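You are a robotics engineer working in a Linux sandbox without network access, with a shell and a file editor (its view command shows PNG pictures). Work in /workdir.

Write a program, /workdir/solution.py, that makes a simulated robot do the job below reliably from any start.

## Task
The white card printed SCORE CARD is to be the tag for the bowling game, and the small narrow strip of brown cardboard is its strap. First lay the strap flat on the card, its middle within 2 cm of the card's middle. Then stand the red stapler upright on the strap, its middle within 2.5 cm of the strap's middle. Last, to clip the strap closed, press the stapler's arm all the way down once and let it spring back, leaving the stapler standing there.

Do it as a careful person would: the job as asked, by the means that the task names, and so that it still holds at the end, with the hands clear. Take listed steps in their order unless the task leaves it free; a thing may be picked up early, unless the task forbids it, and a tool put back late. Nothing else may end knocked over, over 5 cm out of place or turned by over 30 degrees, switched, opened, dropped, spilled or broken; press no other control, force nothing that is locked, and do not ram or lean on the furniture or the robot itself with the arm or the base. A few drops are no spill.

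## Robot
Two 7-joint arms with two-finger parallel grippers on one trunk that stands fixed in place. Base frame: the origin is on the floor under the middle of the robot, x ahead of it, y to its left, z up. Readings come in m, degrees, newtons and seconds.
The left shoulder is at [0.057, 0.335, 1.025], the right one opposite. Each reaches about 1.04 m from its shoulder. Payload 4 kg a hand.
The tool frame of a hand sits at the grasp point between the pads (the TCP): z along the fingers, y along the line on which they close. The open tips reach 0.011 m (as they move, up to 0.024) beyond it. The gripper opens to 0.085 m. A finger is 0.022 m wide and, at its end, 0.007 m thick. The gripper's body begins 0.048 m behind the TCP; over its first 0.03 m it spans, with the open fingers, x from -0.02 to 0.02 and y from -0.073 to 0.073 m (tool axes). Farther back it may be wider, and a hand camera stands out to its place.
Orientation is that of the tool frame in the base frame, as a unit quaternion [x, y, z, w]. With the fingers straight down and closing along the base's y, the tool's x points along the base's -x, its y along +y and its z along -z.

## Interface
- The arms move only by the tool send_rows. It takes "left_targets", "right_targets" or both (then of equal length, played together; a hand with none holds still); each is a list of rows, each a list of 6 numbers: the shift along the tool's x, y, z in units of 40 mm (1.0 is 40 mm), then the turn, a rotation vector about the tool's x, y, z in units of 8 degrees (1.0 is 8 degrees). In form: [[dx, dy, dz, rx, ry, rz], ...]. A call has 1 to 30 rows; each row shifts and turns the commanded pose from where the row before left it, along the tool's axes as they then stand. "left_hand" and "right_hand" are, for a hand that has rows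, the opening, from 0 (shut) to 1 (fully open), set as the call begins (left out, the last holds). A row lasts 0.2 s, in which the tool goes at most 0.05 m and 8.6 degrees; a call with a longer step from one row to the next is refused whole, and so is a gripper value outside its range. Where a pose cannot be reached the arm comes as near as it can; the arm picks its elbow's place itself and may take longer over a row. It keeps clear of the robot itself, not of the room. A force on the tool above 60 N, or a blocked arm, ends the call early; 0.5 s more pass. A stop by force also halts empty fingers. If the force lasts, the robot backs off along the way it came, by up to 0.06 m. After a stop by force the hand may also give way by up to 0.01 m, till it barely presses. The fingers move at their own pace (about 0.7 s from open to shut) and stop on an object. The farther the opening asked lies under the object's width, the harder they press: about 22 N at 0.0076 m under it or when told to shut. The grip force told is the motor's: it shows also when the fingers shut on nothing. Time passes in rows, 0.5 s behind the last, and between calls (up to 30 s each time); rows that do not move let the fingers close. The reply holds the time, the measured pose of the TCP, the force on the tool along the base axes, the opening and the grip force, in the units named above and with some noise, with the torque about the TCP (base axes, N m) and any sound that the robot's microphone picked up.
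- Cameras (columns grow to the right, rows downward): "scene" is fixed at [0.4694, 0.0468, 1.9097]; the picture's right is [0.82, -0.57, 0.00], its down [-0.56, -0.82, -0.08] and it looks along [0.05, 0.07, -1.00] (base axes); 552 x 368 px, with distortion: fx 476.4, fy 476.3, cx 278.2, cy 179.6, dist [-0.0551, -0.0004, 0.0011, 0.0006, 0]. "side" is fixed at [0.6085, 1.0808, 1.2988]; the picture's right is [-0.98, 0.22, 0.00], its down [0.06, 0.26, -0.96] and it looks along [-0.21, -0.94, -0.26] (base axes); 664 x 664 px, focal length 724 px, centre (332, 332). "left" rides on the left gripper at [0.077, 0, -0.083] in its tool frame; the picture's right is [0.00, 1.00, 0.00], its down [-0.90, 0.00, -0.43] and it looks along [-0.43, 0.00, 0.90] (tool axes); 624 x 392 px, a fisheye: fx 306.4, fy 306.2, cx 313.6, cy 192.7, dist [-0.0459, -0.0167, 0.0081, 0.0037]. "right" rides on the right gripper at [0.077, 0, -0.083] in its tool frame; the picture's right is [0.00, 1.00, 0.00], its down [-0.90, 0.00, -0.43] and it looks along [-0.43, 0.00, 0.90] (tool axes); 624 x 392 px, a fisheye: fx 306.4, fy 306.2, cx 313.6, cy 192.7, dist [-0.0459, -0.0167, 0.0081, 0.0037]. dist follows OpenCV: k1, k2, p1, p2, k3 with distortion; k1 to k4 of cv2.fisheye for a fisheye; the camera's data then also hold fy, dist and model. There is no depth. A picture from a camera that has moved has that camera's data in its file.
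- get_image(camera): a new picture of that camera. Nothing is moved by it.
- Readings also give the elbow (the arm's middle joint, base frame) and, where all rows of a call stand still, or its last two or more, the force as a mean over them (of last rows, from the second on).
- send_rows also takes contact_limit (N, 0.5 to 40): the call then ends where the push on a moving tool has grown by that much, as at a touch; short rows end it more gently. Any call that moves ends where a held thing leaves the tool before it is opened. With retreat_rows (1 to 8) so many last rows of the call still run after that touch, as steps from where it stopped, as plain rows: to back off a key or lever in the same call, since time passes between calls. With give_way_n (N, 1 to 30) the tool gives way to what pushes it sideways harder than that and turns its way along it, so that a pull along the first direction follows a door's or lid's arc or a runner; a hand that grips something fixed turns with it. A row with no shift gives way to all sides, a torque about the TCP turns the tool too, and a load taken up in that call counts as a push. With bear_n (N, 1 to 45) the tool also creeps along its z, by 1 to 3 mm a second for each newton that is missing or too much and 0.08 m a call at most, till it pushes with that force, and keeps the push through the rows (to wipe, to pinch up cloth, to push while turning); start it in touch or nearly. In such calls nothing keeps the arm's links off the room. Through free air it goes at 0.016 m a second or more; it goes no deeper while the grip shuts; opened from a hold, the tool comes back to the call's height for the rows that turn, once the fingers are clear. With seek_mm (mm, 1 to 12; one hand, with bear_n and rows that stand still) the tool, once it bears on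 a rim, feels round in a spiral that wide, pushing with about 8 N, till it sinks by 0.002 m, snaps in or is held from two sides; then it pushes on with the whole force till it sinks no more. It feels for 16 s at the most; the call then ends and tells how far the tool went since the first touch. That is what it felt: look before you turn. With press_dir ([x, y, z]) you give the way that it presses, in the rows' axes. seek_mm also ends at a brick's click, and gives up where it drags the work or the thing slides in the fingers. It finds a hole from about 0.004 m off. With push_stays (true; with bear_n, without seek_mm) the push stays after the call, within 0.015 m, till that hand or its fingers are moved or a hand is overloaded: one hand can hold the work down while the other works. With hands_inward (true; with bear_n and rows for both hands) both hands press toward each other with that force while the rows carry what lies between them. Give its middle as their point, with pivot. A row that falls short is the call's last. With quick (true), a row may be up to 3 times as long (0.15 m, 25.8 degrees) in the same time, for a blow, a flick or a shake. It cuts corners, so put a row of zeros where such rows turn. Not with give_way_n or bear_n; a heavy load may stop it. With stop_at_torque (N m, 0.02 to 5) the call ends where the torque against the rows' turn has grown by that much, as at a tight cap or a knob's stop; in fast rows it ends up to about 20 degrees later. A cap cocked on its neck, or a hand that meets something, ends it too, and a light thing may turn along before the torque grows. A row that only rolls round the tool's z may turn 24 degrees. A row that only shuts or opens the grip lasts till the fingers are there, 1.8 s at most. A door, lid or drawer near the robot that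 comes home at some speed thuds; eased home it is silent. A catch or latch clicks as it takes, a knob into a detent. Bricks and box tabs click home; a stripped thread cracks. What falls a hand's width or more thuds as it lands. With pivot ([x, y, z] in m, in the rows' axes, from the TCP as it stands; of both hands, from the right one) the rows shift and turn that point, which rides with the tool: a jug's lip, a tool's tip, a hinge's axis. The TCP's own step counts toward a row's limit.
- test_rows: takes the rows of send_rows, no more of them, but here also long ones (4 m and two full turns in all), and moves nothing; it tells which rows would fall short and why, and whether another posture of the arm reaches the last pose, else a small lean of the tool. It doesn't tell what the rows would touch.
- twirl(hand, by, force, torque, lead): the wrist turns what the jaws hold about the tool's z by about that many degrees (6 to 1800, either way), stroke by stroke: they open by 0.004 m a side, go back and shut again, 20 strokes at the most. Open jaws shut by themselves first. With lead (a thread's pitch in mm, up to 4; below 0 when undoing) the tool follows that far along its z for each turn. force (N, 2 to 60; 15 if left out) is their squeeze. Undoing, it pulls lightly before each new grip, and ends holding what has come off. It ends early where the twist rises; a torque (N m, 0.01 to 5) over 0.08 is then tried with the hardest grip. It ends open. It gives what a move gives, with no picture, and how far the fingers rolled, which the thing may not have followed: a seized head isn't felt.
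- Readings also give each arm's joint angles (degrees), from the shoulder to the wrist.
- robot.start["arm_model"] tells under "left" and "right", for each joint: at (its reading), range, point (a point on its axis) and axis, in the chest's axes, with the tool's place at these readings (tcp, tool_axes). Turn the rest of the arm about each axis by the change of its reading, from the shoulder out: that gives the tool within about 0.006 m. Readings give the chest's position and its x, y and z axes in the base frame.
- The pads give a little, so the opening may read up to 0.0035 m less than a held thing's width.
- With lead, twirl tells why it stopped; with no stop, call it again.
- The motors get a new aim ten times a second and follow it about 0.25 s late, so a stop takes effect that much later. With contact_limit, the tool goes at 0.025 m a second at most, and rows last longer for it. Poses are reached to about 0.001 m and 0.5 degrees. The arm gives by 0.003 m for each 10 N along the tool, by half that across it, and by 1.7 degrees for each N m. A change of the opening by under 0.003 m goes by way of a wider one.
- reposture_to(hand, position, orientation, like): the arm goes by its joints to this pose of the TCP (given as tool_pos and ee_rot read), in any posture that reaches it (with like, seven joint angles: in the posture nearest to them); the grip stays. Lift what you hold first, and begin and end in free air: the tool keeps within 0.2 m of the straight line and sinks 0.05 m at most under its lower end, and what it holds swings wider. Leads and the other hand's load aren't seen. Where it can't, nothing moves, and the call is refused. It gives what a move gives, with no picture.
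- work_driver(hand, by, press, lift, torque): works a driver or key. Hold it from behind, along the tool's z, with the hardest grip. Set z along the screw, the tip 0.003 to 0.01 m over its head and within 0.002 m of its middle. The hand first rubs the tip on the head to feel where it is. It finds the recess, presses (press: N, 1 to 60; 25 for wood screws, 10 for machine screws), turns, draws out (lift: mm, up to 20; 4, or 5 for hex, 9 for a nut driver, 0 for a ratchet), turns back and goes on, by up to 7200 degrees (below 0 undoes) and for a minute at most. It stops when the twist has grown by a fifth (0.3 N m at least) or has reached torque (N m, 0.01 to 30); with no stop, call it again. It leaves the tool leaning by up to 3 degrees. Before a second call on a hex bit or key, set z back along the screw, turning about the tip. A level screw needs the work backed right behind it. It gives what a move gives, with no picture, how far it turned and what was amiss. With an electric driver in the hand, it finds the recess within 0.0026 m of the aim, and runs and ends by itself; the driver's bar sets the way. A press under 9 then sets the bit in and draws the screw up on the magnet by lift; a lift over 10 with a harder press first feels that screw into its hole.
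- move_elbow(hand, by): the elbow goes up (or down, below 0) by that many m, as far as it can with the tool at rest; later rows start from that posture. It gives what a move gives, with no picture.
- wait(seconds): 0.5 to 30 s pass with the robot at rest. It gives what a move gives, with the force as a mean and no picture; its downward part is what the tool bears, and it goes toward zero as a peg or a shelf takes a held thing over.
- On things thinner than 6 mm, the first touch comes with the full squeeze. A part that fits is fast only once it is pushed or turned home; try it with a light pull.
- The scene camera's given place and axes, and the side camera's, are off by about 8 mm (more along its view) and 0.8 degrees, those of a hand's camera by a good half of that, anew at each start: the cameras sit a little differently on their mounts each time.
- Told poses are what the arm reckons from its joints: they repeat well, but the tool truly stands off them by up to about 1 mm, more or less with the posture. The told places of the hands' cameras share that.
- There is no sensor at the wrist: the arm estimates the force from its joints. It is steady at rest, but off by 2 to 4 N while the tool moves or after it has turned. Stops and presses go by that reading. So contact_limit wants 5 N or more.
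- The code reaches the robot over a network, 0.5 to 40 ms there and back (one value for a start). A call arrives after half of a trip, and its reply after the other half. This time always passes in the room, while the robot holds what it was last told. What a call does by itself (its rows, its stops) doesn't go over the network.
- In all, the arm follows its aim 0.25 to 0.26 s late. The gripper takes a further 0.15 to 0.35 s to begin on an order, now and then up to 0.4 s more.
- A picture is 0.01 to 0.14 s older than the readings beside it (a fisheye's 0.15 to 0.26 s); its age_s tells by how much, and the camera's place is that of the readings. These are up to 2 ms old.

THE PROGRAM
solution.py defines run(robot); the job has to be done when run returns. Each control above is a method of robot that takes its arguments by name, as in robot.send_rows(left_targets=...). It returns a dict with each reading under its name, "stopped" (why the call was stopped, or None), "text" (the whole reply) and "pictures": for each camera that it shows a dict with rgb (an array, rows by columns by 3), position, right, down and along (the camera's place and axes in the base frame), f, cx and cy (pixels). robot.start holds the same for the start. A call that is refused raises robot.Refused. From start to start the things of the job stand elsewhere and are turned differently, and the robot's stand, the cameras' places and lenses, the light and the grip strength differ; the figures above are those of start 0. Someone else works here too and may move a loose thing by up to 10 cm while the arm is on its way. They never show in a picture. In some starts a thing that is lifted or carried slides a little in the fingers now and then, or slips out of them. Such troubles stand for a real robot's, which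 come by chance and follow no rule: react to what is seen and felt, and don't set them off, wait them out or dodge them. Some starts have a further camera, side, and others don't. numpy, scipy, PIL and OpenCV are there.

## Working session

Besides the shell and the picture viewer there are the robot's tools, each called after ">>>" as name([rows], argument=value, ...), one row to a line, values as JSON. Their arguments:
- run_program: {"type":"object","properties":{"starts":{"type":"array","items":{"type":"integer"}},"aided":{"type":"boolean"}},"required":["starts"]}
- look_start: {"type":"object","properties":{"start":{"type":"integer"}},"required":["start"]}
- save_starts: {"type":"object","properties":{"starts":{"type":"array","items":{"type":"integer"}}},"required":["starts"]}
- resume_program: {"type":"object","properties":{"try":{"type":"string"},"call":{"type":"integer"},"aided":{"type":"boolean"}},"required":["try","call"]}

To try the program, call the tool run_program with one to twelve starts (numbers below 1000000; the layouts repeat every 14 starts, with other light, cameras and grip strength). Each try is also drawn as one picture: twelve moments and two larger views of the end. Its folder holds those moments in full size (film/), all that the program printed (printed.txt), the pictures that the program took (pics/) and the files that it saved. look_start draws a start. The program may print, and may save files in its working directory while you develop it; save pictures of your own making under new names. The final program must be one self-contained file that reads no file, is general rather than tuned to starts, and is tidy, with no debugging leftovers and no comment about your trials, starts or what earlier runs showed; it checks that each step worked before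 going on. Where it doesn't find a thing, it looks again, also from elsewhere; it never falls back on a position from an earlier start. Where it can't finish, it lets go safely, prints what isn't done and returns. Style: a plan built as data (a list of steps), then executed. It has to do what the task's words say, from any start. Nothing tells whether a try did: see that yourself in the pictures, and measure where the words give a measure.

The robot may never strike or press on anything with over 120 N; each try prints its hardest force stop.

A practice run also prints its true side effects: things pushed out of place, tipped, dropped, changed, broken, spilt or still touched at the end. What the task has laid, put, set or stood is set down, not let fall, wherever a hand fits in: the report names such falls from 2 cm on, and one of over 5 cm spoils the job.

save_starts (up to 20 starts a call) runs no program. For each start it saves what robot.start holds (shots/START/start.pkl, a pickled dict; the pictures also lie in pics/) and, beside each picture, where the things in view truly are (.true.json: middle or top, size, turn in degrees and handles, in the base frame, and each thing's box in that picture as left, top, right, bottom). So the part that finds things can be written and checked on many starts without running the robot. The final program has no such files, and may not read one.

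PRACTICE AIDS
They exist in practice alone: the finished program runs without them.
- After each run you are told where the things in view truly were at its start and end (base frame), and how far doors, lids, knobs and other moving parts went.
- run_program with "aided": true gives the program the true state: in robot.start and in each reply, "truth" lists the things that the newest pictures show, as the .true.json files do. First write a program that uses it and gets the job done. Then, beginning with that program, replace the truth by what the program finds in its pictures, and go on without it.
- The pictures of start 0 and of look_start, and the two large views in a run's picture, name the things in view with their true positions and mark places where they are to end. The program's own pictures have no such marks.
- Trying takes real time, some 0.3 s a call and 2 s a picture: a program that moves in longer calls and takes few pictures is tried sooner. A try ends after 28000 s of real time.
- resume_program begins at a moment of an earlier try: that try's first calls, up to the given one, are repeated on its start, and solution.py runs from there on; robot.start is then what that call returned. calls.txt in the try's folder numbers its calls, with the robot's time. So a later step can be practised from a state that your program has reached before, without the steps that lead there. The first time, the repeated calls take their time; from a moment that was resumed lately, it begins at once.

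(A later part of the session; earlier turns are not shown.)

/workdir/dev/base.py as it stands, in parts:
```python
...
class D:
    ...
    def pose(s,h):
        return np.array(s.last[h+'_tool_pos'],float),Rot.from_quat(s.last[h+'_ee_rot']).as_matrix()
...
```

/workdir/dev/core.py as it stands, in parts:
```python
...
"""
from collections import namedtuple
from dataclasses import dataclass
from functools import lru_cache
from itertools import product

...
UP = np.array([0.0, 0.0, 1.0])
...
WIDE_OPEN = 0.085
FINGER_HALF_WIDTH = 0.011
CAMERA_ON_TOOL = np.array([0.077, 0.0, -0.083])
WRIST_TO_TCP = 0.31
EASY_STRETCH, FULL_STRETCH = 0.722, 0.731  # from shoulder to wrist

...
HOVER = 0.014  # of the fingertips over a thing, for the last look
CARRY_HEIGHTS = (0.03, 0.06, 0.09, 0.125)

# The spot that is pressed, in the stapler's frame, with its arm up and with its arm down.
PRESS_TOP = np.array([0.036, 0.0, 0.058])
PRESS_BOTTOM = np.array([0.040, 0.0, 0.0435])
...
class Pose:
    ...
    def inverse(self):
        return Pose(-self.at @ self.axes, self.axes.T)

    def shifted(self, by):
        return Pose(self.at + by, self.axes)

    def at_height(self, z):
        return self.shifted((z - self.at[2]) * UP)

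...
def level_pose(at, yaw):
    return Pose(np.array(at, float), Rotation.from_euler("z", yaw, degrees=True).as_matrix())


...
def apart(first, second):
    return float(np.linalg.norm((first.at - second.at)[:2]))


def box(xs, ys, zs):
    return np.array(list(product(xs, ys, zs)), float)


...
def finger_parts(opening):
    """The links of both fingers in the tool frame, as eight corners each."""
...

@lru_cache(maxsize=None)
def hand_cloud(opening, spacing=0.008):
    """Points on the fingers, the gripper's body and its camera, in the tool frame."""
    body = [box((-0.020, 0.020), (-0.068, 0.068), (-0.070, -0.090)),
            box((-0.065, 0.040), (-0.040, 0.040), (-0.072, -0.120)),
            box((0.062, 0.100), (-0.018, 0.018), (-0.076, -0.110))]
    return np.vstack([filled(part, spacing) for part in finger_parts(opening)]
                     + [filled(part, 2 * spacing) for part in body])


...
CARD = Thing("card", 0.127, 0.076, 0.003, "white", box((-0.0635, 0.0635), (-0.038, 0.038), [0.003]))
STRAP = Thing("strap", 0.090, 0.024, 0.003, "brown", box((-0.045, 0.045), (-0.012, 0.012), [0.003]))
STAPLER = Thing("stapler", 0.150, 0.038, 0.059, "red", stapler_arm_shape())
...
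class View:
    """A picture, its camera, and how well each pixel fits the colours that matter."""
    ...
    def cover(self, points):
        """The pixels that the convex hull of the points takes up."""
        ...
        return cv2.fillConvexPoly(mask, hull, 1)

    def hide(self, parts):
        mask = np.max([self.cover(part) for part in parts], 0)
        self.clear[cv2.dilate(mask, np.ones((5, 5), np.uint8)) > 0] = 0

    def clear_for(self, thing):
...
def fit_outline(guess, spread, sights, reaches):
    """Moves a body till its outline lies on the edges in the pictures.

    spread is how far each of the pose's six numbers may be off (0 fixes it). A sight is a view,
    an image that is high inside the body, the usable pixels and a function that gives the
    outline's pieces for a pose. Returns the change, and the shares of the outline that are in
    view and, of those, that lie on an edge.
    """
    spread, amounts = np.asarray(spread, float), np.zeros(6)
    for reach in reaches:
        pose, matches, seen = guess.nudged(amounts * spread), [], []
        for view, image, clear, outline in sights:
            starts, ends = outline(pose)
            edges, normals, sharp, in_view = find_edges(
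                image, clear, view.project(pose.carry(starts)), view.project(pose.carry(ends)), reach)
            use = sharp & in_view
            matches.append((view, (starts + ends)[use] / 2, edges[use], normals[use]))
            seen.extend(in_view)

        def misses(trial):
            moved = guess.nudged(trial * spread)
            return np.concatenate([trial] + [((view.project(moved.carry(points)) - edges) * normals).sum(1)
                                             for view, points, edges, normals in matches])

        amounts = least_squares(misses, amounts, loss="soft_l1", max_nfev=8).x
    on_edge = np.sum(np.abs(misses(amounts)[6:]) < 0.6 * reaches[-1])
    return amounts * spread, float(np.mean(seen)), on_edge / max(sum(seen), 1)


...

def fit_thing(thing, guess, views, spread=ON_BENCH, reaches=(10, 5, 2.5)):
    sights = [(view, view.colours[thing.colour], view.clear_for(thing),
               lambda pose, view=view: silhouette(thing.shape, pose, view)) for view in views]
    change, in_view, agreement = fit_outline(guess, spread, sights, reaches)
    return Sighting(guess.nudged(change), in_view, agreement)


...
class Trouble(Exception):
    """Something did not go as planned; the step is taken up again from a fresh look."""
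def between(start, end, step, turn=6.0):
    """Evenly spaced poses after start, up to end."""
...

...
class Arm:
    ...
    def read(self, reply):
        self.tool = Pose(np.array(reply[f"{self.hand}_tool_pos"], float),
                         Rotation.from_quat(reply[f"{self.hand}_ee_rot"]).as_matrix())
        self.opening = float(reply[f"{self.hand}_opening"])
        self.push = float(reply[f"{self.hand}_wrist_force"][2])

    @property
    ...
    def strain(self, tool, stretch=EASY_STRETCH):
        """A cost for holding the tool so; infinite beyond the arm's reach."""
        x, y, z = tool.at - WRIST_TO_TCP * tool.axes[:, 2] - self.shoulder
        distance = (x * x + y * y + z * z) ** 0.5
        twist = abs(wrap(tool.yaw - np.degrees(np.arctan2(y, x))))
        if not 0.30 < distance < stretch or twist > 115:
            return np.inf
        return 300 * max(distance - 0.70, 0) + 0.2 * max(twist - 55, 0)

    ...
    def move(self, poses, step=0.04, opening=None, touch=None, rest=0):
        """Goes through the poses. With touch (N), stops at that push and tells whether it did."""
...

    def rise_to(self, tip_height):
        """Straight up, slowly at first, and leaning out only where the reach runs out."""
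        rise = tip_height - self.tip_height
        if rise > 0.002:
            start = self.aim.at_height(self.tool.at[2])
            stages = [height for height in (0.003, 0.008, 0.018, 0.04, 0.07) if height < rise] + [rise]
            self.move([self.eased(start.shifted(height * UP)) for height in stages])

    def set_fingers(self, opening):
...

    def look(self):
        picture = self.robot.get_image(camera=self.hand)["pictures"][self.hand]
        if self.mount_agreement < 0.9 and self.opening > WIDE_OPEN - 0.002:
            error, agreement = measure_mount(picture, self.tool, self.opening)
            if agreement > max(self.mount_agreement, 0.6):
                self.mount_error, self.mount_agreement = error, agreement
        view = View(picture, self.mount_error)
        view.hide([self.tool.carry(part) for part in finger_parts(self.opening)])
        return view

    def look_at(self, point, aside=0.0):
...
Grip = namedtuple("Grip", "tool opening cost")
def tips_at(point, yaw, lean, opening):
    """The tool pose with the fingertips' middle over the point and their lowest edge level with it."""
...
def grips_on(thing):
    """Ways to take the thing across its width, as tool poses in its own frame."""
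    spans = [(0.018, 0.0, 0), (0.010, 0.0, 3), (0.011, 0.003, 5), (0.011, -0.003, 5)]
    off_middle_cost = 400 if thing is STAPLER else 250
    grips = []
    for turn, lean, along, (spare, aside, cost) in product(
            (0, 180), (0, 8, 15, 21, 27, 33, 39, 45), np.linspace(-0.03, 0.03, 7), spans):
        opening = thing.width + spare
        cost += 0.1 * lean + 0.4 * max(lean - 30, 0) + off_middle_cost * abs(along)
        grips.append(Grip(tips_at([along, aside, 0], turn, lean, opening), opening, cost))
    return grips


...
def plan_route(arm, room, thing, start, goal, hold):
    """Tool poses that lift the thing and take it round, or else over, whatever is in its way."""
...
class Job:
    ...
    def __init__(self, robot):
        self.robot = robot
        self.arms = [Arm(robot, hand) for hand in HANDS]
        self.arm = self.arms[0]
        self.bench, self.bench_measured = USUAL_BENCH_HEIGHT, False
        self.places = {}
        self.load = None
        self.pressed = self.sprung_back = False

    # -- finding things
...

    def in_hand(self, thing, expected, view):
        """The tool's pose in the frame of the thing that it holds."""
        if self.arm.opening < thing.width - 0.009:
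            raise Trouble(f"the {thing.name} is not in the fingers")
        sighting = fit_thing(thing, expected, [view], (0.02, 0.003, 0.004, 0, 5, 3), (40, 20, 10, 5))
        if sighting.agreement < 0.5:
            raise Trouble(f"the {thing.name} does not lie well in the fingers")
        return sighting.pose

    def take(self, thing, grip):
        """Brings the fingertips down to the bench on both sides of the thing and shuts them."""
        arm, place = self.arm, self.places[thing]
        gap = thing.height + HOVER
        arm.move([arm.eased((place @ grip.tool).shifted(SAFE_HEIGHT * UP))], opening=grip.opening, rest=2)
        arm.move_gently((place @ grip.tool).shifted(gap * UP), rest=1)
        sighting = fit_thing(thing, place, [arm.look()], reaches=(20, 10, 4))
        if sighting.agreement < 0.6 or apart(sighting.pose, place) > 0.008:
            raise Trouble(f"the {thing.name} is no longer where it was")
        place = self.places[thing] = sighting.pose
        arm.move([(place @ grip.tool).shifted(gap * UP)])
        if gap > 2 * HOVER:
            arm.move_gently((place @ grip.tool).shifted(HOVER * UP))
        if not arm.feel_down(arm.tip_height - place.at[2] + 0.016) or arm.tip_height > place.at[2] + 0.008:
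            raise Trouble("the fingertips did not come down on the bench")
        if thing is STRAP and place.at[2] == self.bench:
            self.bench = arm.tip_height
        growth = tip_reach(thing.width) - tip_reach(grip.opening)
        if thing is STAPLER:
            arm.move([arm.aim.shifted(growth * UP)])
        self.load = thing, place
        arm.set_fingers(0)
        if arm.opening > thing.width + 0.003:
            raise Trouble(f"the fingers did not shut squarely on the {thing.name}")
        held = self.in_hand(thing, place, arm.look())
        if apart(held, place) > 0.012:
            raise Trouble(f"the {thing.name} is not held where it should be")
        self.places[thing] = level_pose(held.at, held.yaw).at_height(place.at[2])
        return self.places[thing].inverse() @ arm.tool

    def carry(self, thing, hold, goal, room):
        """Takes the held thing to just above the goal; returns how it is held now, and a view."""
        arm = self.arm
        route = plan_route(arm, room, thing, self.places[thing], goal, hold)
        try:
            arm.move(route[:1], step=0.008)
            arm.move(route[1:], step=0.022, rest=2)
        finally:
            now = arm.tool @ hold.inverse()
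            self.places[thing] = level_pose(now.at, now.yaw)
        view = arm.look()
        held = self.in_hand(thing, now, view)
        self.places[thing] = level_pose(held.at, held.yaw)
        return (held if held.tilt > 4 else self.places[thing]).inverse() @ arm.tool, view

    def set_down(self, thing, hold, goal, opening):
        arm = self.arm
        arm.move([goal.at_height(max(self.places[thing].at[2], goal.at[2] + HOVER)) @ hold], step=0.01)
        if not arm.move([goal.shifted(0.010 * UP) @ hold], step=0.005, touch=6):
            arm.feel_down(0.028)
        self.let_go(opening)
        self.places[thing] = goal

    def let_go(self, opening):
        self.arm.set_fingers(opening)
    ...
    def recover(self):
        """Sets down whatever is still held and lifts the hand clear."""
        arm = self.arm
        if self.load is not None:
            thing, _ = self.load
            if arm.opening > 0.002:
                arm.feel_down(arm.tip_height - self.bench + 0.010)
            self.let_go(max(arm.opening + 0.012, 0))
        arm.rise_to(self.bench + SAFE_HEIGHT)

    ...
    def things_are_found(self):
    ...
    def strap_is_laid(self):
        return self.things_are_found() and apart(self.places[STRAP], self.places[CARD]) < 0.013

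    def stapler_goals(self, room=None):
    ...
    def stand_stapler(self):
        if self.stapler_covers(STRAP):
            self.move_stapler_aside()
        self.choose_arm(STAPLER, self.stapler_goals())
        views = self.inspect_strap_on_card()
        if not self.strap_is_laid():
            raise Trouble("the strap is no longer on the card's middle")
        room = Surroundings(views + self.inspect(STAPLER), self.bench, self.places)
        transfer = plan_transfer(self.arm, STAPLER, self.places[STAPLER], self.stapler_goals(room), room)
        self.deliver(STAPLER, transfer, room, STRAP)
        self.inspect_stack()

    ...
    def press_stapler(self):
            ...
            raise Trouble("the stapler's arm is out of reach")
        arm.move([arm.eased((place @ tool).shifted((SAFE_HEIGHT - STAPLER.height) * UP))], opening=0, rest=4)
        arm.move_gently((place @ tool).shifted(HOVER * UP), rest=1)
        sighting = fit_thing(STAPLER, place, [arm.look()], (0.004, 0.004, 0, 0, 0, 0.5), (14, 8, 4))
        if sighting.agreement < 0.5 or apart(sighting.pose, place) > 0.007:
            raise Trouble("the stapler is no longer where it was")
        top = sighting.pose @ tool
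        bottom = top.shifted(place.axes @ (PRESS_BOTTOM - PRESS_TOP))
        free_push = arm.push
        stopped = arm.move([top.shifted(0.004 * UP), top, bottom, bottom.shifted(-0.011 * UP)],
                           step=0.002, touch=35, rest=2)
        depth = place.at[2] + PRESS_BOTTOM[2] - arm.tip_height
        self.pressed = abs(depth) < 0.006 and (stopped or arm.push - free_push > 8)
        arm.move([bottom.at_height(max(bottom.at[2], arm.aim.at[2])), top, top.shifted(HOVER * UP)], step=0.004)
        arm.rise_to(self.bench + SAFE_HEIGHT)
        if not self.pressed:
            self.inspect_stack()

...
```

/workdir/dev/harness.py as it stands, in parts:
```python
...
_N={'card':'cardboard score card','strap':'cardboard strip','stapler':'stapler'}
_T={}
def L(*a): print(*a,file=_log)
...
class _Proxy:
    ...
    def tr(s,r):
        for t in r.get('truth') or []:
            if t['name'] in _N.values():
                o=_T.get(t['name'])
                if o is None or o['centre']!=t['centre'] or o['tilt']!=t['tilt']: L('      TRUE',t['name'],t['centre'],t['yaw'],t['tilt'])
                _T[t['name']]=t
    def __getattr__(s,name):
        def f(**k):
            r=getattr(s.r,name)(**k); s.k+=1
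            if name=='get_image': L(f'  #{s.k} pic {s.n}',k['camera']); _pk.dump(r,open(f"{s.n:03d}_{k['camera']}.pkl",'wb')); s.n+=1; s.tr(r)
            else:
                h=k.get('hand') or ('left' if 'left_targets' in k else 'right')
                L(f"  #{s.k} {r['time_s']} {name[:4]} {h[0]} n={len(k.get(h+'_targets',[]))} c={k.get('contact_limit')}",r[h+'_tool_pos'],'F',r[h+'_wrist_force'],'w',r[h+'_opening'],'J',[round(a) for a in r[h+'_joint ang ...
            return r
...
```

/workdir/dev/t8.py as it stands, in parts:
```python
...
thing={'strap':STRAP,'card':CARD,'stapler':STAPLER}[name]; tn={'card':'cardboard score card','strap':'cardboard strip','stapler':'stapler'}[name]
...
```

View /tmp/a.png

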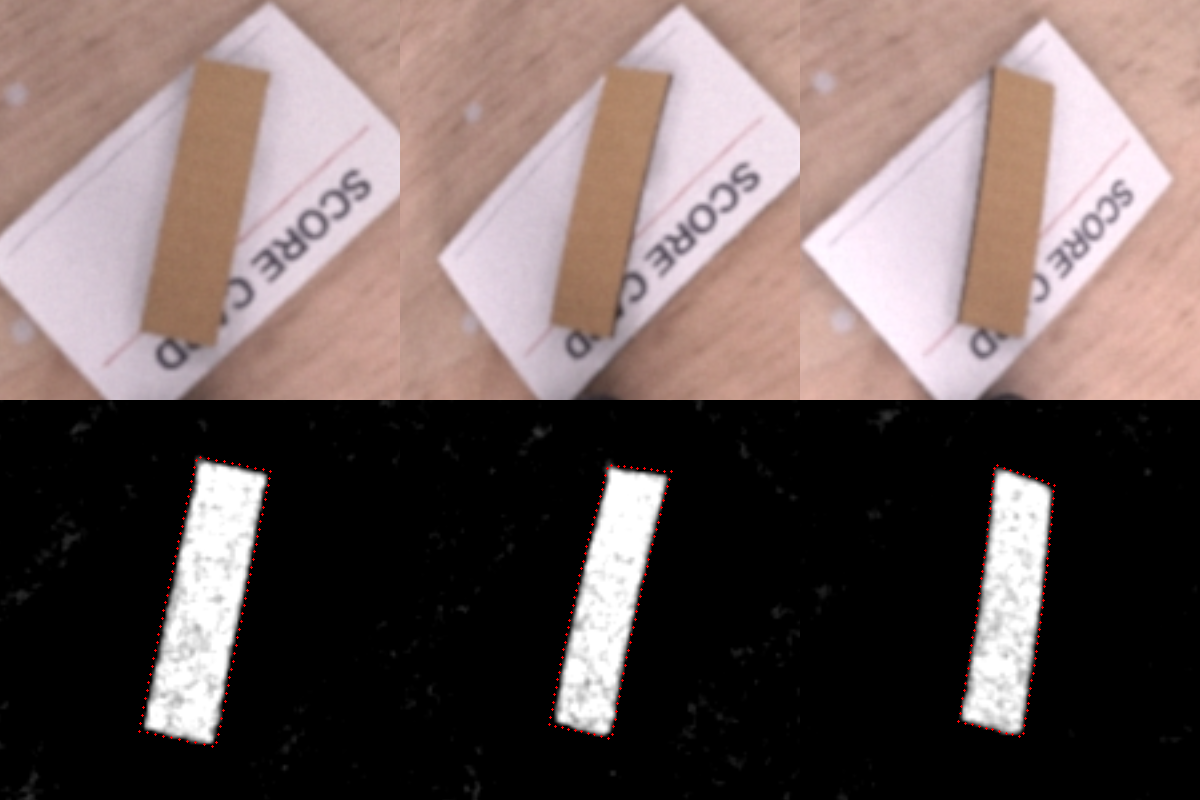

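```bash
cd /workdir && cp dev/core.py dev/old/core_007.py && python - <<'EOF'
import re
s=open('dev/core.py').read()
def rep(a,b,n=1):
    global s
    assert s.count(a)==n,(a,s.count(a))
    s=s.replace(a,b)
rep("from collections import namedtuple\n","from collections import namedtuple\nfrom copy import copy\n")
rep('''@lru_cache(maxsize=None)
def hand_cloud''','''PALM = box((-0.020, 0.022), (-0.068, 0.068), (-0.068, -0.090))


@lru_cache(maxsize=None)
def hand_cloud''')
rep('''    body = [box((-0.020, 0.020), (-0.068, 0.068), (-0.070, -0.090)),
            box((-0.065''','''    body = [PALM, box((-0.065''')
rep('''    def hide(self, parts):
        mask = np.max([self.cover(part) for part in parts], 0)
        self.clear[cv2.dilate(mask, np.ones((5, 5), np.uint8)) > 0] = 0
''','''    def without(self, parts):
        """The same view, less the pixels that these solids take up."""
        mask = np.max([self.cover(part) for part in parts], 0)
        view = copy(self)
        view.clear = self.clear * (cv2.dilate(mask, np.ones((5, 5), np.uint8)) == 0)
        return view
''')
rep('''    on_edge = np.sum(np.abs(misses(amounts)[6:]) < 0.6 * reaches[-1])
''','''    offsets = misses(amounts)[6:]
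    blur = np.clip(np.median(np.append(offsets, 0)), -1.5, 1.5)
    on_edge = np.sum(np.abs(offsets - blur) < 0.55 * reaches[-1])
''')
rep("reaches=(10, 5, 2.5)","reaches=(10, 5, 3)")
rep('''    def look(self):
        picture''','''    def look_between_fingers(self):
        picture''')
rep('''        view = View(picture, self.mount_error)
        view.hide([self.tool.carry(part) for part in finger_parts(self.opening)])
        return view
''','''        return View(picture, self.mount_error).without([self.tool.carry(PALM)])

    def past_fingers(self, view):
        return view.without([self.tool.carry(part) for part in finger_parts(self.opening)])

    def look(self):
        return self.past_fingers(self.look_between_fingers())
''')
rep('''        grips.append(Grip(tips_at([along, aside, 0], turn, lean, opening), opening, cost))
''','''        tool = tips_at([along, aside, 0], turn, lean, opening)
        x, _, z = tool.inverse().carry(thing.shape).T
        if np.all((np.abs(x) > 0.02) | (z > -GRIP_DEPTH)):
            grips.append(Grip(tool, opening, cost))
''')
rep("FINGER_HALF_WIDTH = 0.011\n","FINGER_HALF_WIDTH = 0.011\nGRIP_DEPTH = 0.044  # how far behind the TCP a held thing may reach\n")
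rep('''        self.load = None
        self.pressed''','''        self.load = None
        self.put_down = set()
        self.pressed''')
a=s.index("    def in_hand("); b=s.index("    def take(")
s=s[:a]+'''    def in_hand(self, thing, expected, sag):
        """Measures the held thing, which may have sunk by sag; returns the tool's pose in its frame and a view."""
        arm = self.arm
        if not -0.009 < arm.opening - thing.width < 0.003:
            raise Trouble(f"the fingers are not shut squarely on the {thing.name}")
        view = arm.look_between_fingers()
        sighting = fit_thing(thing, expected, [view], (0.02, 0.003, sag, 0, 0, 3), (40, 20, 10, 6))
        if sighting.agreement < 0.45:
            raise Trouble(f"the {thing.name} does not lie well in the fingers")
        self.places[thing] = sighting.pose
        return sighting.pose.inverse() @ arm.tool, arm.past_fingers(view)

'''+s[b:]
a=s.index("        self.load = thing, place"); b=s.index("    def set_down(")
s=s[:a]+'''        self.load = thing
        self.put_down.discard(thing)
        arm.set_fingers(0)
        hold, _ = self.in_hand(thing, place, 0)
        if apart(self.places[thing], place) > 0.012:
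            raise Trouble(f"the {thing.name} is not held where it should be")
        return hold

    def carry(self, thing, hold, goal, room):
        """Takes the held thing to just above the goal, and lifts it anew where it sinks in the fingers."""
        arm = self.arm
        for _ in range(4):
            lifted, *route = plan_route(arm, room, thing, self.places[thing], goal, hold)
            width = arm.opening
            try:
                arm.move([lifted], step=0.008)
                for stop in chain(*(between(*leg, STRETCH, 30) for leg in zip([lifted] + route, route))):
                    if arm.opening < width - 0.001:
                        break
                    arm.move([stop], step=0.017)
            finally:
                now = arm.tool @ hold.inverse()
                self.places[thing] = level_pose(now.at, now.yaw)
            hold, view = self.in_hand(thing, self.places[thing], thing.height / 3)
            if apart(now, goal) < 0.008:
                return hold, view
        raise Trouble(f"the {thing.name} keeps sliding in the fingers")

'''+s[b:]
rep("from itertools import product","from itertools import chain, product")
rep("CARRY_HEIGHTS = (0.03, 0.06, 0.09, 0.125)\n","CARRY_HEIGHTS = (0.03, 0.06, 0.09, 0.125)\nSTRETCH = 0.05  # a load is carried this far between two checks of the grip\n")
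s=s.replace("EASY_STRETCH","EASY_REACH").replace("FULL_STRETCH","FULL_REACH").replace("stretch=EASY_REACH","reach=EASY_REACH").replace("distance < stretch","distance < reach")
rep('''        self.let_go(opening)
        self.places[thing] = goal
''','''        self.let_go(opening)
        self.places[thing] = goal
        self.put_down.add(thing)
''')
rep("            thing, _ = self.load\n","")
rep('''        return self.things_are_found() and apart(self.places[STRAP], self.places[CARD]) < 0.013
''','''        return (self.things_are_found() and STRAP in self.put_down
                and apart(self.places[STRAP], self.places[CARD]) < 0.013)
''')
rep('''        if not self.strap_is_laid():
            return False
''','''        if not self.strap_is_laid() or STAPLER not in self.put_down:
            return False
''')
a=s.index("        free_push = arm.push"); b=s.index("        arm.move([bottom.at_height(max(")
s=s[:a]+'''        is_firm = arm.move([top.shifted(0.004 * UP), top, bottom, bottom.shifted(-0.009 * UP)], step=0.002, touch=35)
        is_firm = is_firm or arm.is_held_up(0.008) or arm.is_held_up(0.008)
        self.pressed = is_firm and abs(place.at[2] + PRESS_BOTTOM[2] - arm.tip_height) < 0.007
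'''+s[b:]
rep('''    def rise_to(self''','''    def is_held_up(self, depth):
        """Aims that much deeper; tells whether something firm kept the tool from following."""
        height = self.tool.at[2]
        stopped = self.move([self.aim.shifted(-depth * UP)], step=0.002, touch=30)
        return stopped or height - self.tool.at[2] < 0.15 * depth

    def rise_to(self''')
rep('''        self.push = float(reply[f"{self.hand}_wrist_force"][2])
''','')
open('dev/core.py','w').write(s)

h=open('dev/harness.py').read()
h=h.replace("_pk.dump(r,open(f","r=dict(r); r['last']={a:b for a,b in s.last.items() if a!='pictures'}; _pk.dump(r,open(f").replace("                h=k.get('hand')","                s.last=r; h=k.get('hand')").replace("s.n=0;","s.n=0; s.last=r.start;")
h=h.replace("""            if t['name'] in _N.values():
                o=_T.get(t['name'])
                if o is None or o['centre']!=t['centre'] or o['tilt']!=t['tilt']: L('      TRUE',t['name'],t['centre'],t['yaw'],t['tilt'])
                _T[t['name']]=t""","""            o=_T.get(t['name'])
            if t['name']=='stapler arm':
                if abs(t['now'])>0.3: L('      TRUE ARM',t['now'])
            elif 'snippet' in t['name']: pass
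            elif (o is None and t['name'] in _N.values()) or (o is not None and (o['centre']!=t['centre'] or o.get('tilt')!=t.get('tilt'))): L('      TRUE',t['name'],t['centre'],t.get('yaw'),t.get('tilt'))
            _T[t['name']]=t""")
open('dev/harness.py','w').write(h)
EOF
sed -i 's/v.hide(\(.*\))$/v=v.without(\1)/' dev/t7.py; python -m pyflakes dev/core.py 2>/dev/null; cat dev/core.py dev/harness.py > solution.py; python dev/t8.py 007_start0 strap 13 14 15
```

```text
13 [-0.27116153 -1.98392194  0.        ] 1.0 1.0
14 [-1.36494497 -3.35966164  0.        ] 1.0 0.9888888888888889
15 [-0.77465998 -3.1447982   0.        ] 1.0 1.0
```

>>> run_program(starts=[2,4,5,6,10,12,13], aided=true)

```text
start 2: the program ran to its end; ended at 147 s after 96 calls; force stops 0; side effects: none; picture: runs/008_start2/film.png
truly, at the start (base frame, m): cardboard strip middle [0.516, 0.021, 0.882], turned 180.0 degrees; cardboard score card middle [0.778, 0.035, 0.882], turned 162.0 degrees; stapler middle [0.661, 0.111, 0.896], turned 180.0 degrees; stapler arm middle [0.66, 0.111, 0.921], turned to -0.0 degrees (shut 0.0, open 9.0); cardboard template middle [0.623, 0.25, 0.882], turned -90.0 degrees; vice jaw middle [0.485, 0.57, 0.95], slid to -0.0 (shut 0.0, open 0.08); vice screw bar middle [0.41, 0.57, 0.926], turned to -0.0 degrees (shut 0.0, open 200.0)
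truly, at the end (base frame, m): cardboard strip middle [0.778, 0.034, 0.885], turned 174.0 degrees; cardboard score card middle [0.778, 0.035, 0.881], turned 162.0 degrees; stapler middle [0.771, 0.037, 0.902], turned 174.0 degrees; stapler arm middle [0.77, 0.037, 0.927], turned to -0.0 degrees (shut 0.0, open 9.0); vice jaw middle [0.485, 0.57, 0.95], slid to -0.0 (shut 0.0, open 0.08); vice screw bar middle [0.41, 0.57, 0.926], turned to -0.0 degrees (shut 0.0, open 200.0); cardboard sign middle [0.6, -0.5, 0.882], turned -90.0 degrees; cardboard template middle [0.623, 0.25, 0.882], turned -90.0 degrees; cardboard snippet middle [0.667, 0.52, 0.882], turned -40.0 degrees; cardboard snippet middle [0.689, 0.489, 0.882], turned -110.0 degrees; art brush middle [0.6, -0.65, 0.886], turned -90.0 degrees; cardboard snippet middle [0.71, 0.519, 0.882], turned 180.0 degrees
truly, parts that move: stapler arm turns from 0 (shut) to 9 (open) degrees: -0 at the start, -0 to 9 on the way, -0 at the end; vice jaw slides from 0 (shut) to 80 (open) mm: -0 at the start, -0 to -0 on the way, -0 at the end; vice screw bar turns from 0 (shut) to 200 (open) degrees: -0 at the start, -0 to -0 on the way, -0 at the end; left workbench drawer slides from 0 (shut) to 385 (open) mm: 0 at the start, 0 to 0 on the way, 0 at the end; timer dial turns from 0 (shut) to 355 (open) degrees: 0 at the start, 0 to 0 on the way, 0 at the end; right workbench drawer slides from 0 (shut) to 385 (open) mm: 0 at the start, 0 to 0 on the way, 0 at the end
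The job is done.

start 4: the program ran to its end; ended at 157 s after 102 calls; force stops 0; side effects: none; picture: runs/008_start4/film.png
truly, at the start (base frame, m): cardboard strip middle [0.477, -0.032, 0.882], turned 180.0 degrees; cardboard score card middle [0.494, -0.131, 0.882], turned 5.0 degrees; stapler middle [0.617, -0.3, 0.896], turned 180.0 degrees; stapler arm middle [0.615, -0.3, 0.921], turned to -0.0 degrees (shut 0.0, open 9.0); cardboard template middle [0.573, 0.25, 0.882], turned -90.0 degrees; cardboard sign middle [0.55, -0.5, 0.882], turned -90.0 degrees; lid middle [0.72, -0.2, 0.953], turned -90.0 degrees
truly, at the end (base frame, m): cardboard strip middle [0.496, -0.13, 0.885], turned -175.0 degrees; cardboard score card middle [0.495, -0.131, 0.881], turned 5.0 degrees; stapler middle [0.49, -0.131, 0.902], turned -176.0 degrees; stapler arm middle [0.489, -0.131, 0.927], turned to -0.0 degrees (shut 0.0, open 9.0); vice jaw middle [0.435, 0.57, 0.95], slid to -0.0 (shut 0.0, open 0.08); vice screw bar middle [0.36, 0.57, 0.926], turned to -0.0 degrees (shut 0.0, open 200.0); cardboard sign middle [0.55, -0.5, 0.882], turned -90.0 degrees; cardboard template middle [0.573, 0.25, 0.882], turned -90.0 degrees; art brush middle [0.55, -0.65, 0.886], turned -90.0 degrees; cardboard snippet middle [0.66, 0.519, 0.882], turned 180.0 degrees; lid middle [0.72, -0.2, 0.953], turned -90.0 degrees
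truly, parts that move: stapler arm turns from 0 (shut) to 9 (open) degrees: -0 at the start, -0 to 9 on the way, -0 at the end; vice jaw slides from 0 (shut) to 80 (open) mm: -0 at the start, -0 to -0 on the way, -0 at the end; vice screw bar turns from 0 (shut) to 200 (open) degrees: -0 at the start, -0 to -0 on the way, -0 at the end; timer dial turns from 0 (shut) to 355 (open) degrees: 0 at the start, 0 to 0 on the way, 0 at the end; desk fan speed dial turns from 0 (shut) to 120 (open) degrees: 0 at the start, 0 to 0 on the way, 0 at the end
The job is done.

start 5: the program ran to its end; ended at 192 s after 126 calls; force stops 0; side effects: none; picture: runs/008_start5/film.png
truly, at the start (base frame, m): cardboard strip middle [0.8, 0.124, 0.882], turned -180.0 degrees; cardboard score card middle [0.614, -0.075, 0.882], turned 142.0 degrees; stapler middle [0.717, -0.324, 0.896], turned 180.0 degrees; stapler arm middle [0.716, -0.324, 0.921], turned to -0.0 degrees (shut 0.0, open 9.0); vice jaw middle [0.535, 0.52, 0.95], slid to -0.0 (shut 0.0, open 0.08); vice screw bar middle [0.46, 0.52, 0.926], turned to -0.0 degrees (shut 0.0, open 200.0); cardboard snippet middle [0.717, 0.471, 0.882], turned -40.0 degrees; cardboard snippet middle [0.739, 0.44, 0.882], turned -110.0 degrees; cardboard snippet middle [0.76, 0.469, 0.882], turned -180.0 degrees
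truly, at the end (base frame, m): cardboard strip middle [0.615, -0.073, 0.885], turned -171.0 degrees; cardboard score card middle [0.615, -0.075, 0.881], turned 141.0 degrees; stapler middle [0.608, -0.074, 0.902], turned -170.0 degrees; stapler arm middle [0.607, -0.074, 0.927], turned to -0.0 degrees (shut 0.0, open 9.0); vice screw bar middle [0.46, 0.52, 0.926], turned to -0.0 degrees (shut 0.0, open 200.0); vice jaw middle [0.535, 0.52, 0.95], slid to -0.0 (shut 0.0, open 0.08); cardboard sign middle [0.65, -0.55, 0.882], turned -90.0 degrees; cardboard snippet middle [0.717, 0.471, 0.882], turned -40.0 degrees; cardboard template middle [0.672, 0.2, 0.882], turned -90.0 degrees; cardboard snippet middle [0.739, 0.44, 0.882], turned -110.0 degrees
truly, parts that move: stapler arm turns from 0 (shut) to 9 (open) degrees: -0 at the start, -0 to 9 on the way, -0 at the end; vice jaw slides from 0 (shut) to 80 (open) mm: -0 at the start, -0 to -0 on the way, -0 at the end; vice screw bar turns from 0 (shut) to 200 (open) degrees: -0 at the start, -0 to -0 on the way, -0 at the end; left workbench drawer slides from 0 (shut) to 385 (open) mm: 0 at the start, 0 to 0 on the way, 0 at the end; right workbench drawer slides from 0 (shut) to 385 (open) mm: 0 at the start, 0 to 0 on the way, 0 at the end; timer dial turns from 0 (shut) to 355 (open) degrees: 0 at the start, 0 to 0 on the way, 0 at the end; desk fan speed dial turns from 0 (shut) to 120 (open) degrees: 0 at the start, 0 to 0 on the way, 0 at the end
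While trying to stand the stapler on the strap: the fingers are not shut squarely on the stapler
The job is done.

start 6: the program ran to its end; ended at 193 s after 126 calls; force stops 0; side effects: none; picture: runs/008_start6/film.png
truly, at the start (base frame, m): cardboard strip middle [0.745, 0.181, 0.882], turned 180.0 degrees; cardboard score card middle [0.778, -0.047, 0.882], turned -54.0 degrees; stapler middle [0.656, -0.381, 0.896], turned 180.0 degrees; stapler arm middle [0.654, -0.381, 0.921], turned to -0.0 degrees (shut 0.0, open 9.0); vice jaw middle [0.485, 0.52, 0.95], slid to -0.0 (shut 0.0, open 0.08); vice screw bar middle [0.41, 0.52, 0.926], turned to -0.0 degrees (shut 0.0, open 200.0); cardboard snippet middle [0.667, 0.47, 0.882], turned -40.0 degrees; cardboard sign middle [0.6, -0.55, 0.882], turned -90.0 degrees; cardboard snippet middle [0.689, 0.439, 0.882], turned -110.0 degrees; cardboard snippet middle [0.71, 0.469, 0.882], turned 180.0 degrees; lid middle [0.77, -0.25, 0.953], turned -90.0 degrees; small enamel tin middle [0.77, -0.25, 0.915], turned -90.0 degrees; art brush middle [0.6, -0.7, 0.886], turned -90.0 degrees; mug middle [0.84, -0.4, 0.927], turned -90.0 degrees; cardboard template middle [0.623, 0.2, 0.882], turned -90.0 degrees; timber strip middle [0.85, 0.52, 0.889], turned -90.0 degrees
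truly, at the end (base frame, m): cardboard strip middle [0.779, -0.048, 0.885], turned 173.0 degrees; cardboard score card middle [0.778, -0.047, 0.881], turned -54.0 degrees; stapler middle [0.773, -0.047, 0.902], turned 174.0 degrees; stapler arm middle [0.772, -0.047, 0.927], turned to -0.0 degrees (shut 0.0, open 9.0); vice jaw middle [0.485, 0.52, 0.95], slid to -0.0 (shut 0.0, open 0.08); vice screw bar middle [0.41, 0.52, 0.926], turned to -0.0 degrees (shut 0.0, open 200.0); cardboard sign middle [0.6, -0.55, 0.882], turned -90.0 degrees; cardboard template middle [0.623, 0.2, 0.882], turned -90.0 degrees; art brush middle [0.6, -0.7, 0.886], turned -90.0 degrees
truly, parts that move: stapler arm turns from 0 (shut) to 9 (open) degrees: -0 at the start, -0 to 9 on the way, -0 at the end; vice jaw slides from 0 (shut) to 80 (open) mm: -0 at the start, -0 to -0 on the way, -0 at the end; vice screw bar turns from 0 (shut) to 200 (open) degrees: -0 at the start, -0 to -0 on the way, -0 at the end; timer dial turns from 0 (shut) to 355 (open) degrees: 0 at the start, 0 to 0 on the way, 0 at the end; bottom left small parts cabinet drawer slides from 0 (shut) to 125 (open) mm: 0 at the start, 0 to 0 on the way, 0 at the end; desk fan speed dial turns from 0 (shut) to 120 (open) degrees: 0 at the start, 0 to 0 on the way, 0 at the end; desk fan vanes turns from 0 (shut) to 180 (open) degrees: 0 at the start, 0 to 0 on the way, 0 at the end
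While trying to lay the strap on the card: the fingers are not shut squarely on the strap
The job is done.

start 10: the program ran to its end; ended at 189 s after 121 calls; force stops 0; side effects: none; picture: runs/008_start10/film.png
truly, at the start (base frame, m): cardboard strip middle [0.721, 0.286, 0.882], turned 180.0 degrees; cardboard score card middle [0.595, 0.041, 0.882], turned -160.0 degrees; stapler middle [0.632, -0.259, 0.896], turned 180.0 degrees; stapler arm middle [0.63, -0.259, 0.921], turned to -0.0 degrees (shut 0.0, open 9.0); vice screw bar middle [0.41, 0.62, 0.926], turned to -0.0 degrees (shut 0.0, open 200.0); vice jaw middle [0.485, 0.62, 0.95], slid to -0.0 (shut 0.0, open 0.08); cardboard template middle [0.623, 0.3, 0.882], turned -90.0 degrees
truly, at the end (base frame, m): cardboard strip middle [0.598, 0.04, 0.885], turned 176.0 degrees; cardboard score card middle [0.595, 0.041, 0.881], turned -160.0 degrees; stapler middle [0.589, 0.041, 0.902], turned 176.0 degrees; stapler arm middle [0.588, 0.041, 0.927], turned to -0.0 degrees (shut 0.0, open 9.0); vice jaw middle [0.485, 0.62, 0.95], slid to -0.0 (shut 0.0, open 0.08); vice screw bar middle [0.41, 0.62, 0.926], turned to -0.0 degrees (shut 0.0, open 200.0); cardboard sign middle [0.6, -0.45, 0.882], turned -90.0 degrees; cardboard template middle [0.623, 0.3, 0.882], turned -90.0 degrees; art brush middle [0.6, -0.6, 0.886], turned -90.0 degrees; cardboard snippet middle [0.667, 0.57, 0.882], turned -40.0 degrees; cardboard snippet middle [0.689, 0.539, 0.882], turned -110.0 degrees; cardboard snippet middle [0.71, 0.569, 0.882], turned 180.0 degrees
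truly, parts that move: stapler arm turns from 0 (shut) to 9 (open) degrees: -0 at the start, -0 to 9 on the way, -0 at the end; vice screw bar turns from 0 (shut) to 200 (open) degrees: -0 at the start, -0 to -0 on the way, -0 at the end; vice jaw slides from 0 (shut) to 80 (open) mm: -0 at the start, -0 to -0 on the way, -0 at the end; left workbench drawer slides from 0 (shut) to 385 (open) mm: 0 at the start, 0 to 0 on the way, 0 at the end; right workbench drawer slides from 0 (shut) to 385 (open) mm: 0 at the start, 0 to 0 on the way, 0 at the end; timer dial turns from 0 (shut) to 355 (open) degrees: 0 at the start, 0 to 0 on the way, 0 at the end; desk fan speed dial turns from 0 (shut) to 120 (open) degrees: 0 at the start, 0 to 0 on the way, 0 at the end
While trying to stand the stapler on the strap: the stapler is not held where it should be
The job is done.

start 12: the program ran to its end; ended at 154 s after 100 calls; force stops 0; side effects: none; picture: runs/008_start12/film.png
truly, at the start (base frame, m): cardboard strip middle [0.618, 0.193, 0.882], turned 180.0 degrees; cardboard score card middle [0.594, -0.155, 0.882], turned 90.0 degrees; stapler middle [0.866, 0.04, 0.896], turned 180.0 degrees; stapler arm middle [0.865, 0.04, 0.921], turned to -0.0 degrees (shut 0.0, open 9.0); vice screw bar middle [0.41, 0.62, 0.926], turned to -0.0 degrees (shut 0.0, open 200.0); vice jaw middle [0.485, 0.62, 0.95], slid to -0.0 (shut 0.0, open 0.08); lid middle [0.77, -0.15, 0.953], turned -90.0 degrees; small enamel tin middle [0.77, -0.15, 0.915], turned -90.0 degrees; cardboard sign middle [0.6, -0.45, 0.882], turned -90.0 degrees
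truly, at the end (base frame, m): cardboard strip middle [0.593, -0.156, 0.885], turned 174.0 degrees; cardboard score card middle [0.594, -0.155, 0.881], turned 90.0 degrees; stapler middle [0.586, -0.152, 0.902], turned 174.0 degrees; stapler arm middle [0.585, -0.152, 0.927], turned to -0.0 degrees (shut 0.0, open 9.0); vice jaw middle [0.485, 0.62, 0.95], slid to -0.0 (shut 0.0, open 0.08); vice screw bar middle [0.41, 0.62, 0.926], turned to -0.0 degrees (shut 0.0, open 200.0); cardboard sign middle [0.6, -0.45, 0.882], turned -90.0 degrees; cardboard template middle [0.623, 0.3, 0.882], turned -90.0 degrees; art brush middle [0.6, -0.6, 0.886], turned -90.0 degrees; cardboard snippet middle [0.667, 0.57, 0.882], turned -40.0 degrees; cardboard snippet middle [0.689, 0.539, 0.882], turned -110.0 degrees; cardboard snippet middle [0.71, 0.569, 0.882], turned 180.0 degrees
truly, parts that move: stapler arm turns from 0 (shut) to 9 (open) degrees: -0 at the start, -0 to 9 on the way, -0 at the end; vice screw bar turns from 0 (shut) to 200 (open) degrees: -0 at the start, -0 to -0 on the way, -0 at the end; vice jaw slides from 0 (shut) to 80 (open) mm: -0 at the start, -0 to -0 on the way, -0 at the end; right workbench drawer slides from 0 (shut) to 385 (open) mm: 0 at the start, 0 to 0 on the way, 0 at the end; timer dial turns from 0 (shut) to 355 (open) degrees: 0 at the start, 0 to 0 on the way, 0 at the end; bottom left small parts cabinet drawer slides from 0 (shut) to 125 (open) mm: 0 at the start, 0 to 0 on the way, 0 at the end
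The job is done.

start 13: the program ran to its end; ended at 177 s after 120 calls; force stops 0; side effects: none; picture: runs/008_start13/film.png
truly, at the start (base frame, m): cardboard strip middle [0.598, 0.171, 0.882], turned 180.0 degrees; cardboard score card middle [0.723, 0.177, 0.882], turned 145.0 degrees; stapler middle [0.759, -0.01, 0.896], turned 180.0 degrees; stapler arm middle [0.758, -0.01, 0.921], turned to -0.0 degrees (shut 0.0, open 9.0); vice screw bar middle [0.36, 0.62, 0.926], turned to -0.0 degrees (shut 0.0, open 200.0); vice jaw middle [0.435, 0.62, 0.95], slid to -0.0 (shut 0.0, open 0.08); lid middle [0.72, -0.15, 0.953], turned -90.0 degrees; cardboard snippet middle [0.617, 0.571, 0.882], turned -40.0 degrees
truly, at the end (base frame, m): cardboard strip middle [0.725, 0.176, 0.885], turned 145.0 degrees; cardboard score card middle [0.723, 0.177, 0.881], turned 145.0 degrees; stapler middle [0.718, 0.179, 0.902], turned 145.0 degrees; stapler arm middle [0.716, 0.18, 0.927], turned to -0.0 degrees (shut 0.0, open 9.0); vice jaw middle [0.435, 0.62, 0.95], slid to -0.0 (shut 0.0, open 0.08); vice screw bar middle [0.36, 0.62, 0.926], turned to -0.0 degrees (shut 0.0, open 200.0); cardboard sign middle [0.55, -0.45, 0.882], turned -90.0 degrees; cardboard template middle [0.573, 0.3, 0.882], turned -90.0 degrees; art brush middle [0.55, -0.6, 0.886], turned -90.0 degrees; cardboard snippet middle [0.617, 0.571, 0.882], turned -40.0 degrees; cardboard snippet middle [0.639, 0.539, 0.882], turned -110.0 degrees; cardboard snippet middle [0.66, 0.569, 0.882], turned 180.0 degrees
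truly, parts that move: stapler arm turns from 0 (shut) to 9 (open) degrees: -0 at the start, -0 to 9 on the way, -0 at the end; vice screw bar turns from 0 (shut) to 200 (open) degrees: -0 at the start, -0 to -0 on the way, -0 at the end; vice jaw slides from 0 (shut) to 80 (open) mm: -0 at the start, -0 to -0 on the way, -0 at the end; left workbench drawer slides from 0 (shut) to 385 (open) mm: 0 at the start, 0 to 0 on the way, 0 at the end; timer dial turns from 0 (shut) to 355 (open) degrees: 0 at the start, 0 to 0 on the way, 0 at the end; bottom left small parts cabinet drawer slides from 0 (shut) to 125 (open) mm: 0 at the start, 0 to 0 on the way, 0 at the end
While trying to stand the stapler on the strap: stopped in row 3 (left hand): the held thing left the tool; the commanded pose is now the measured one
The job is done.
```

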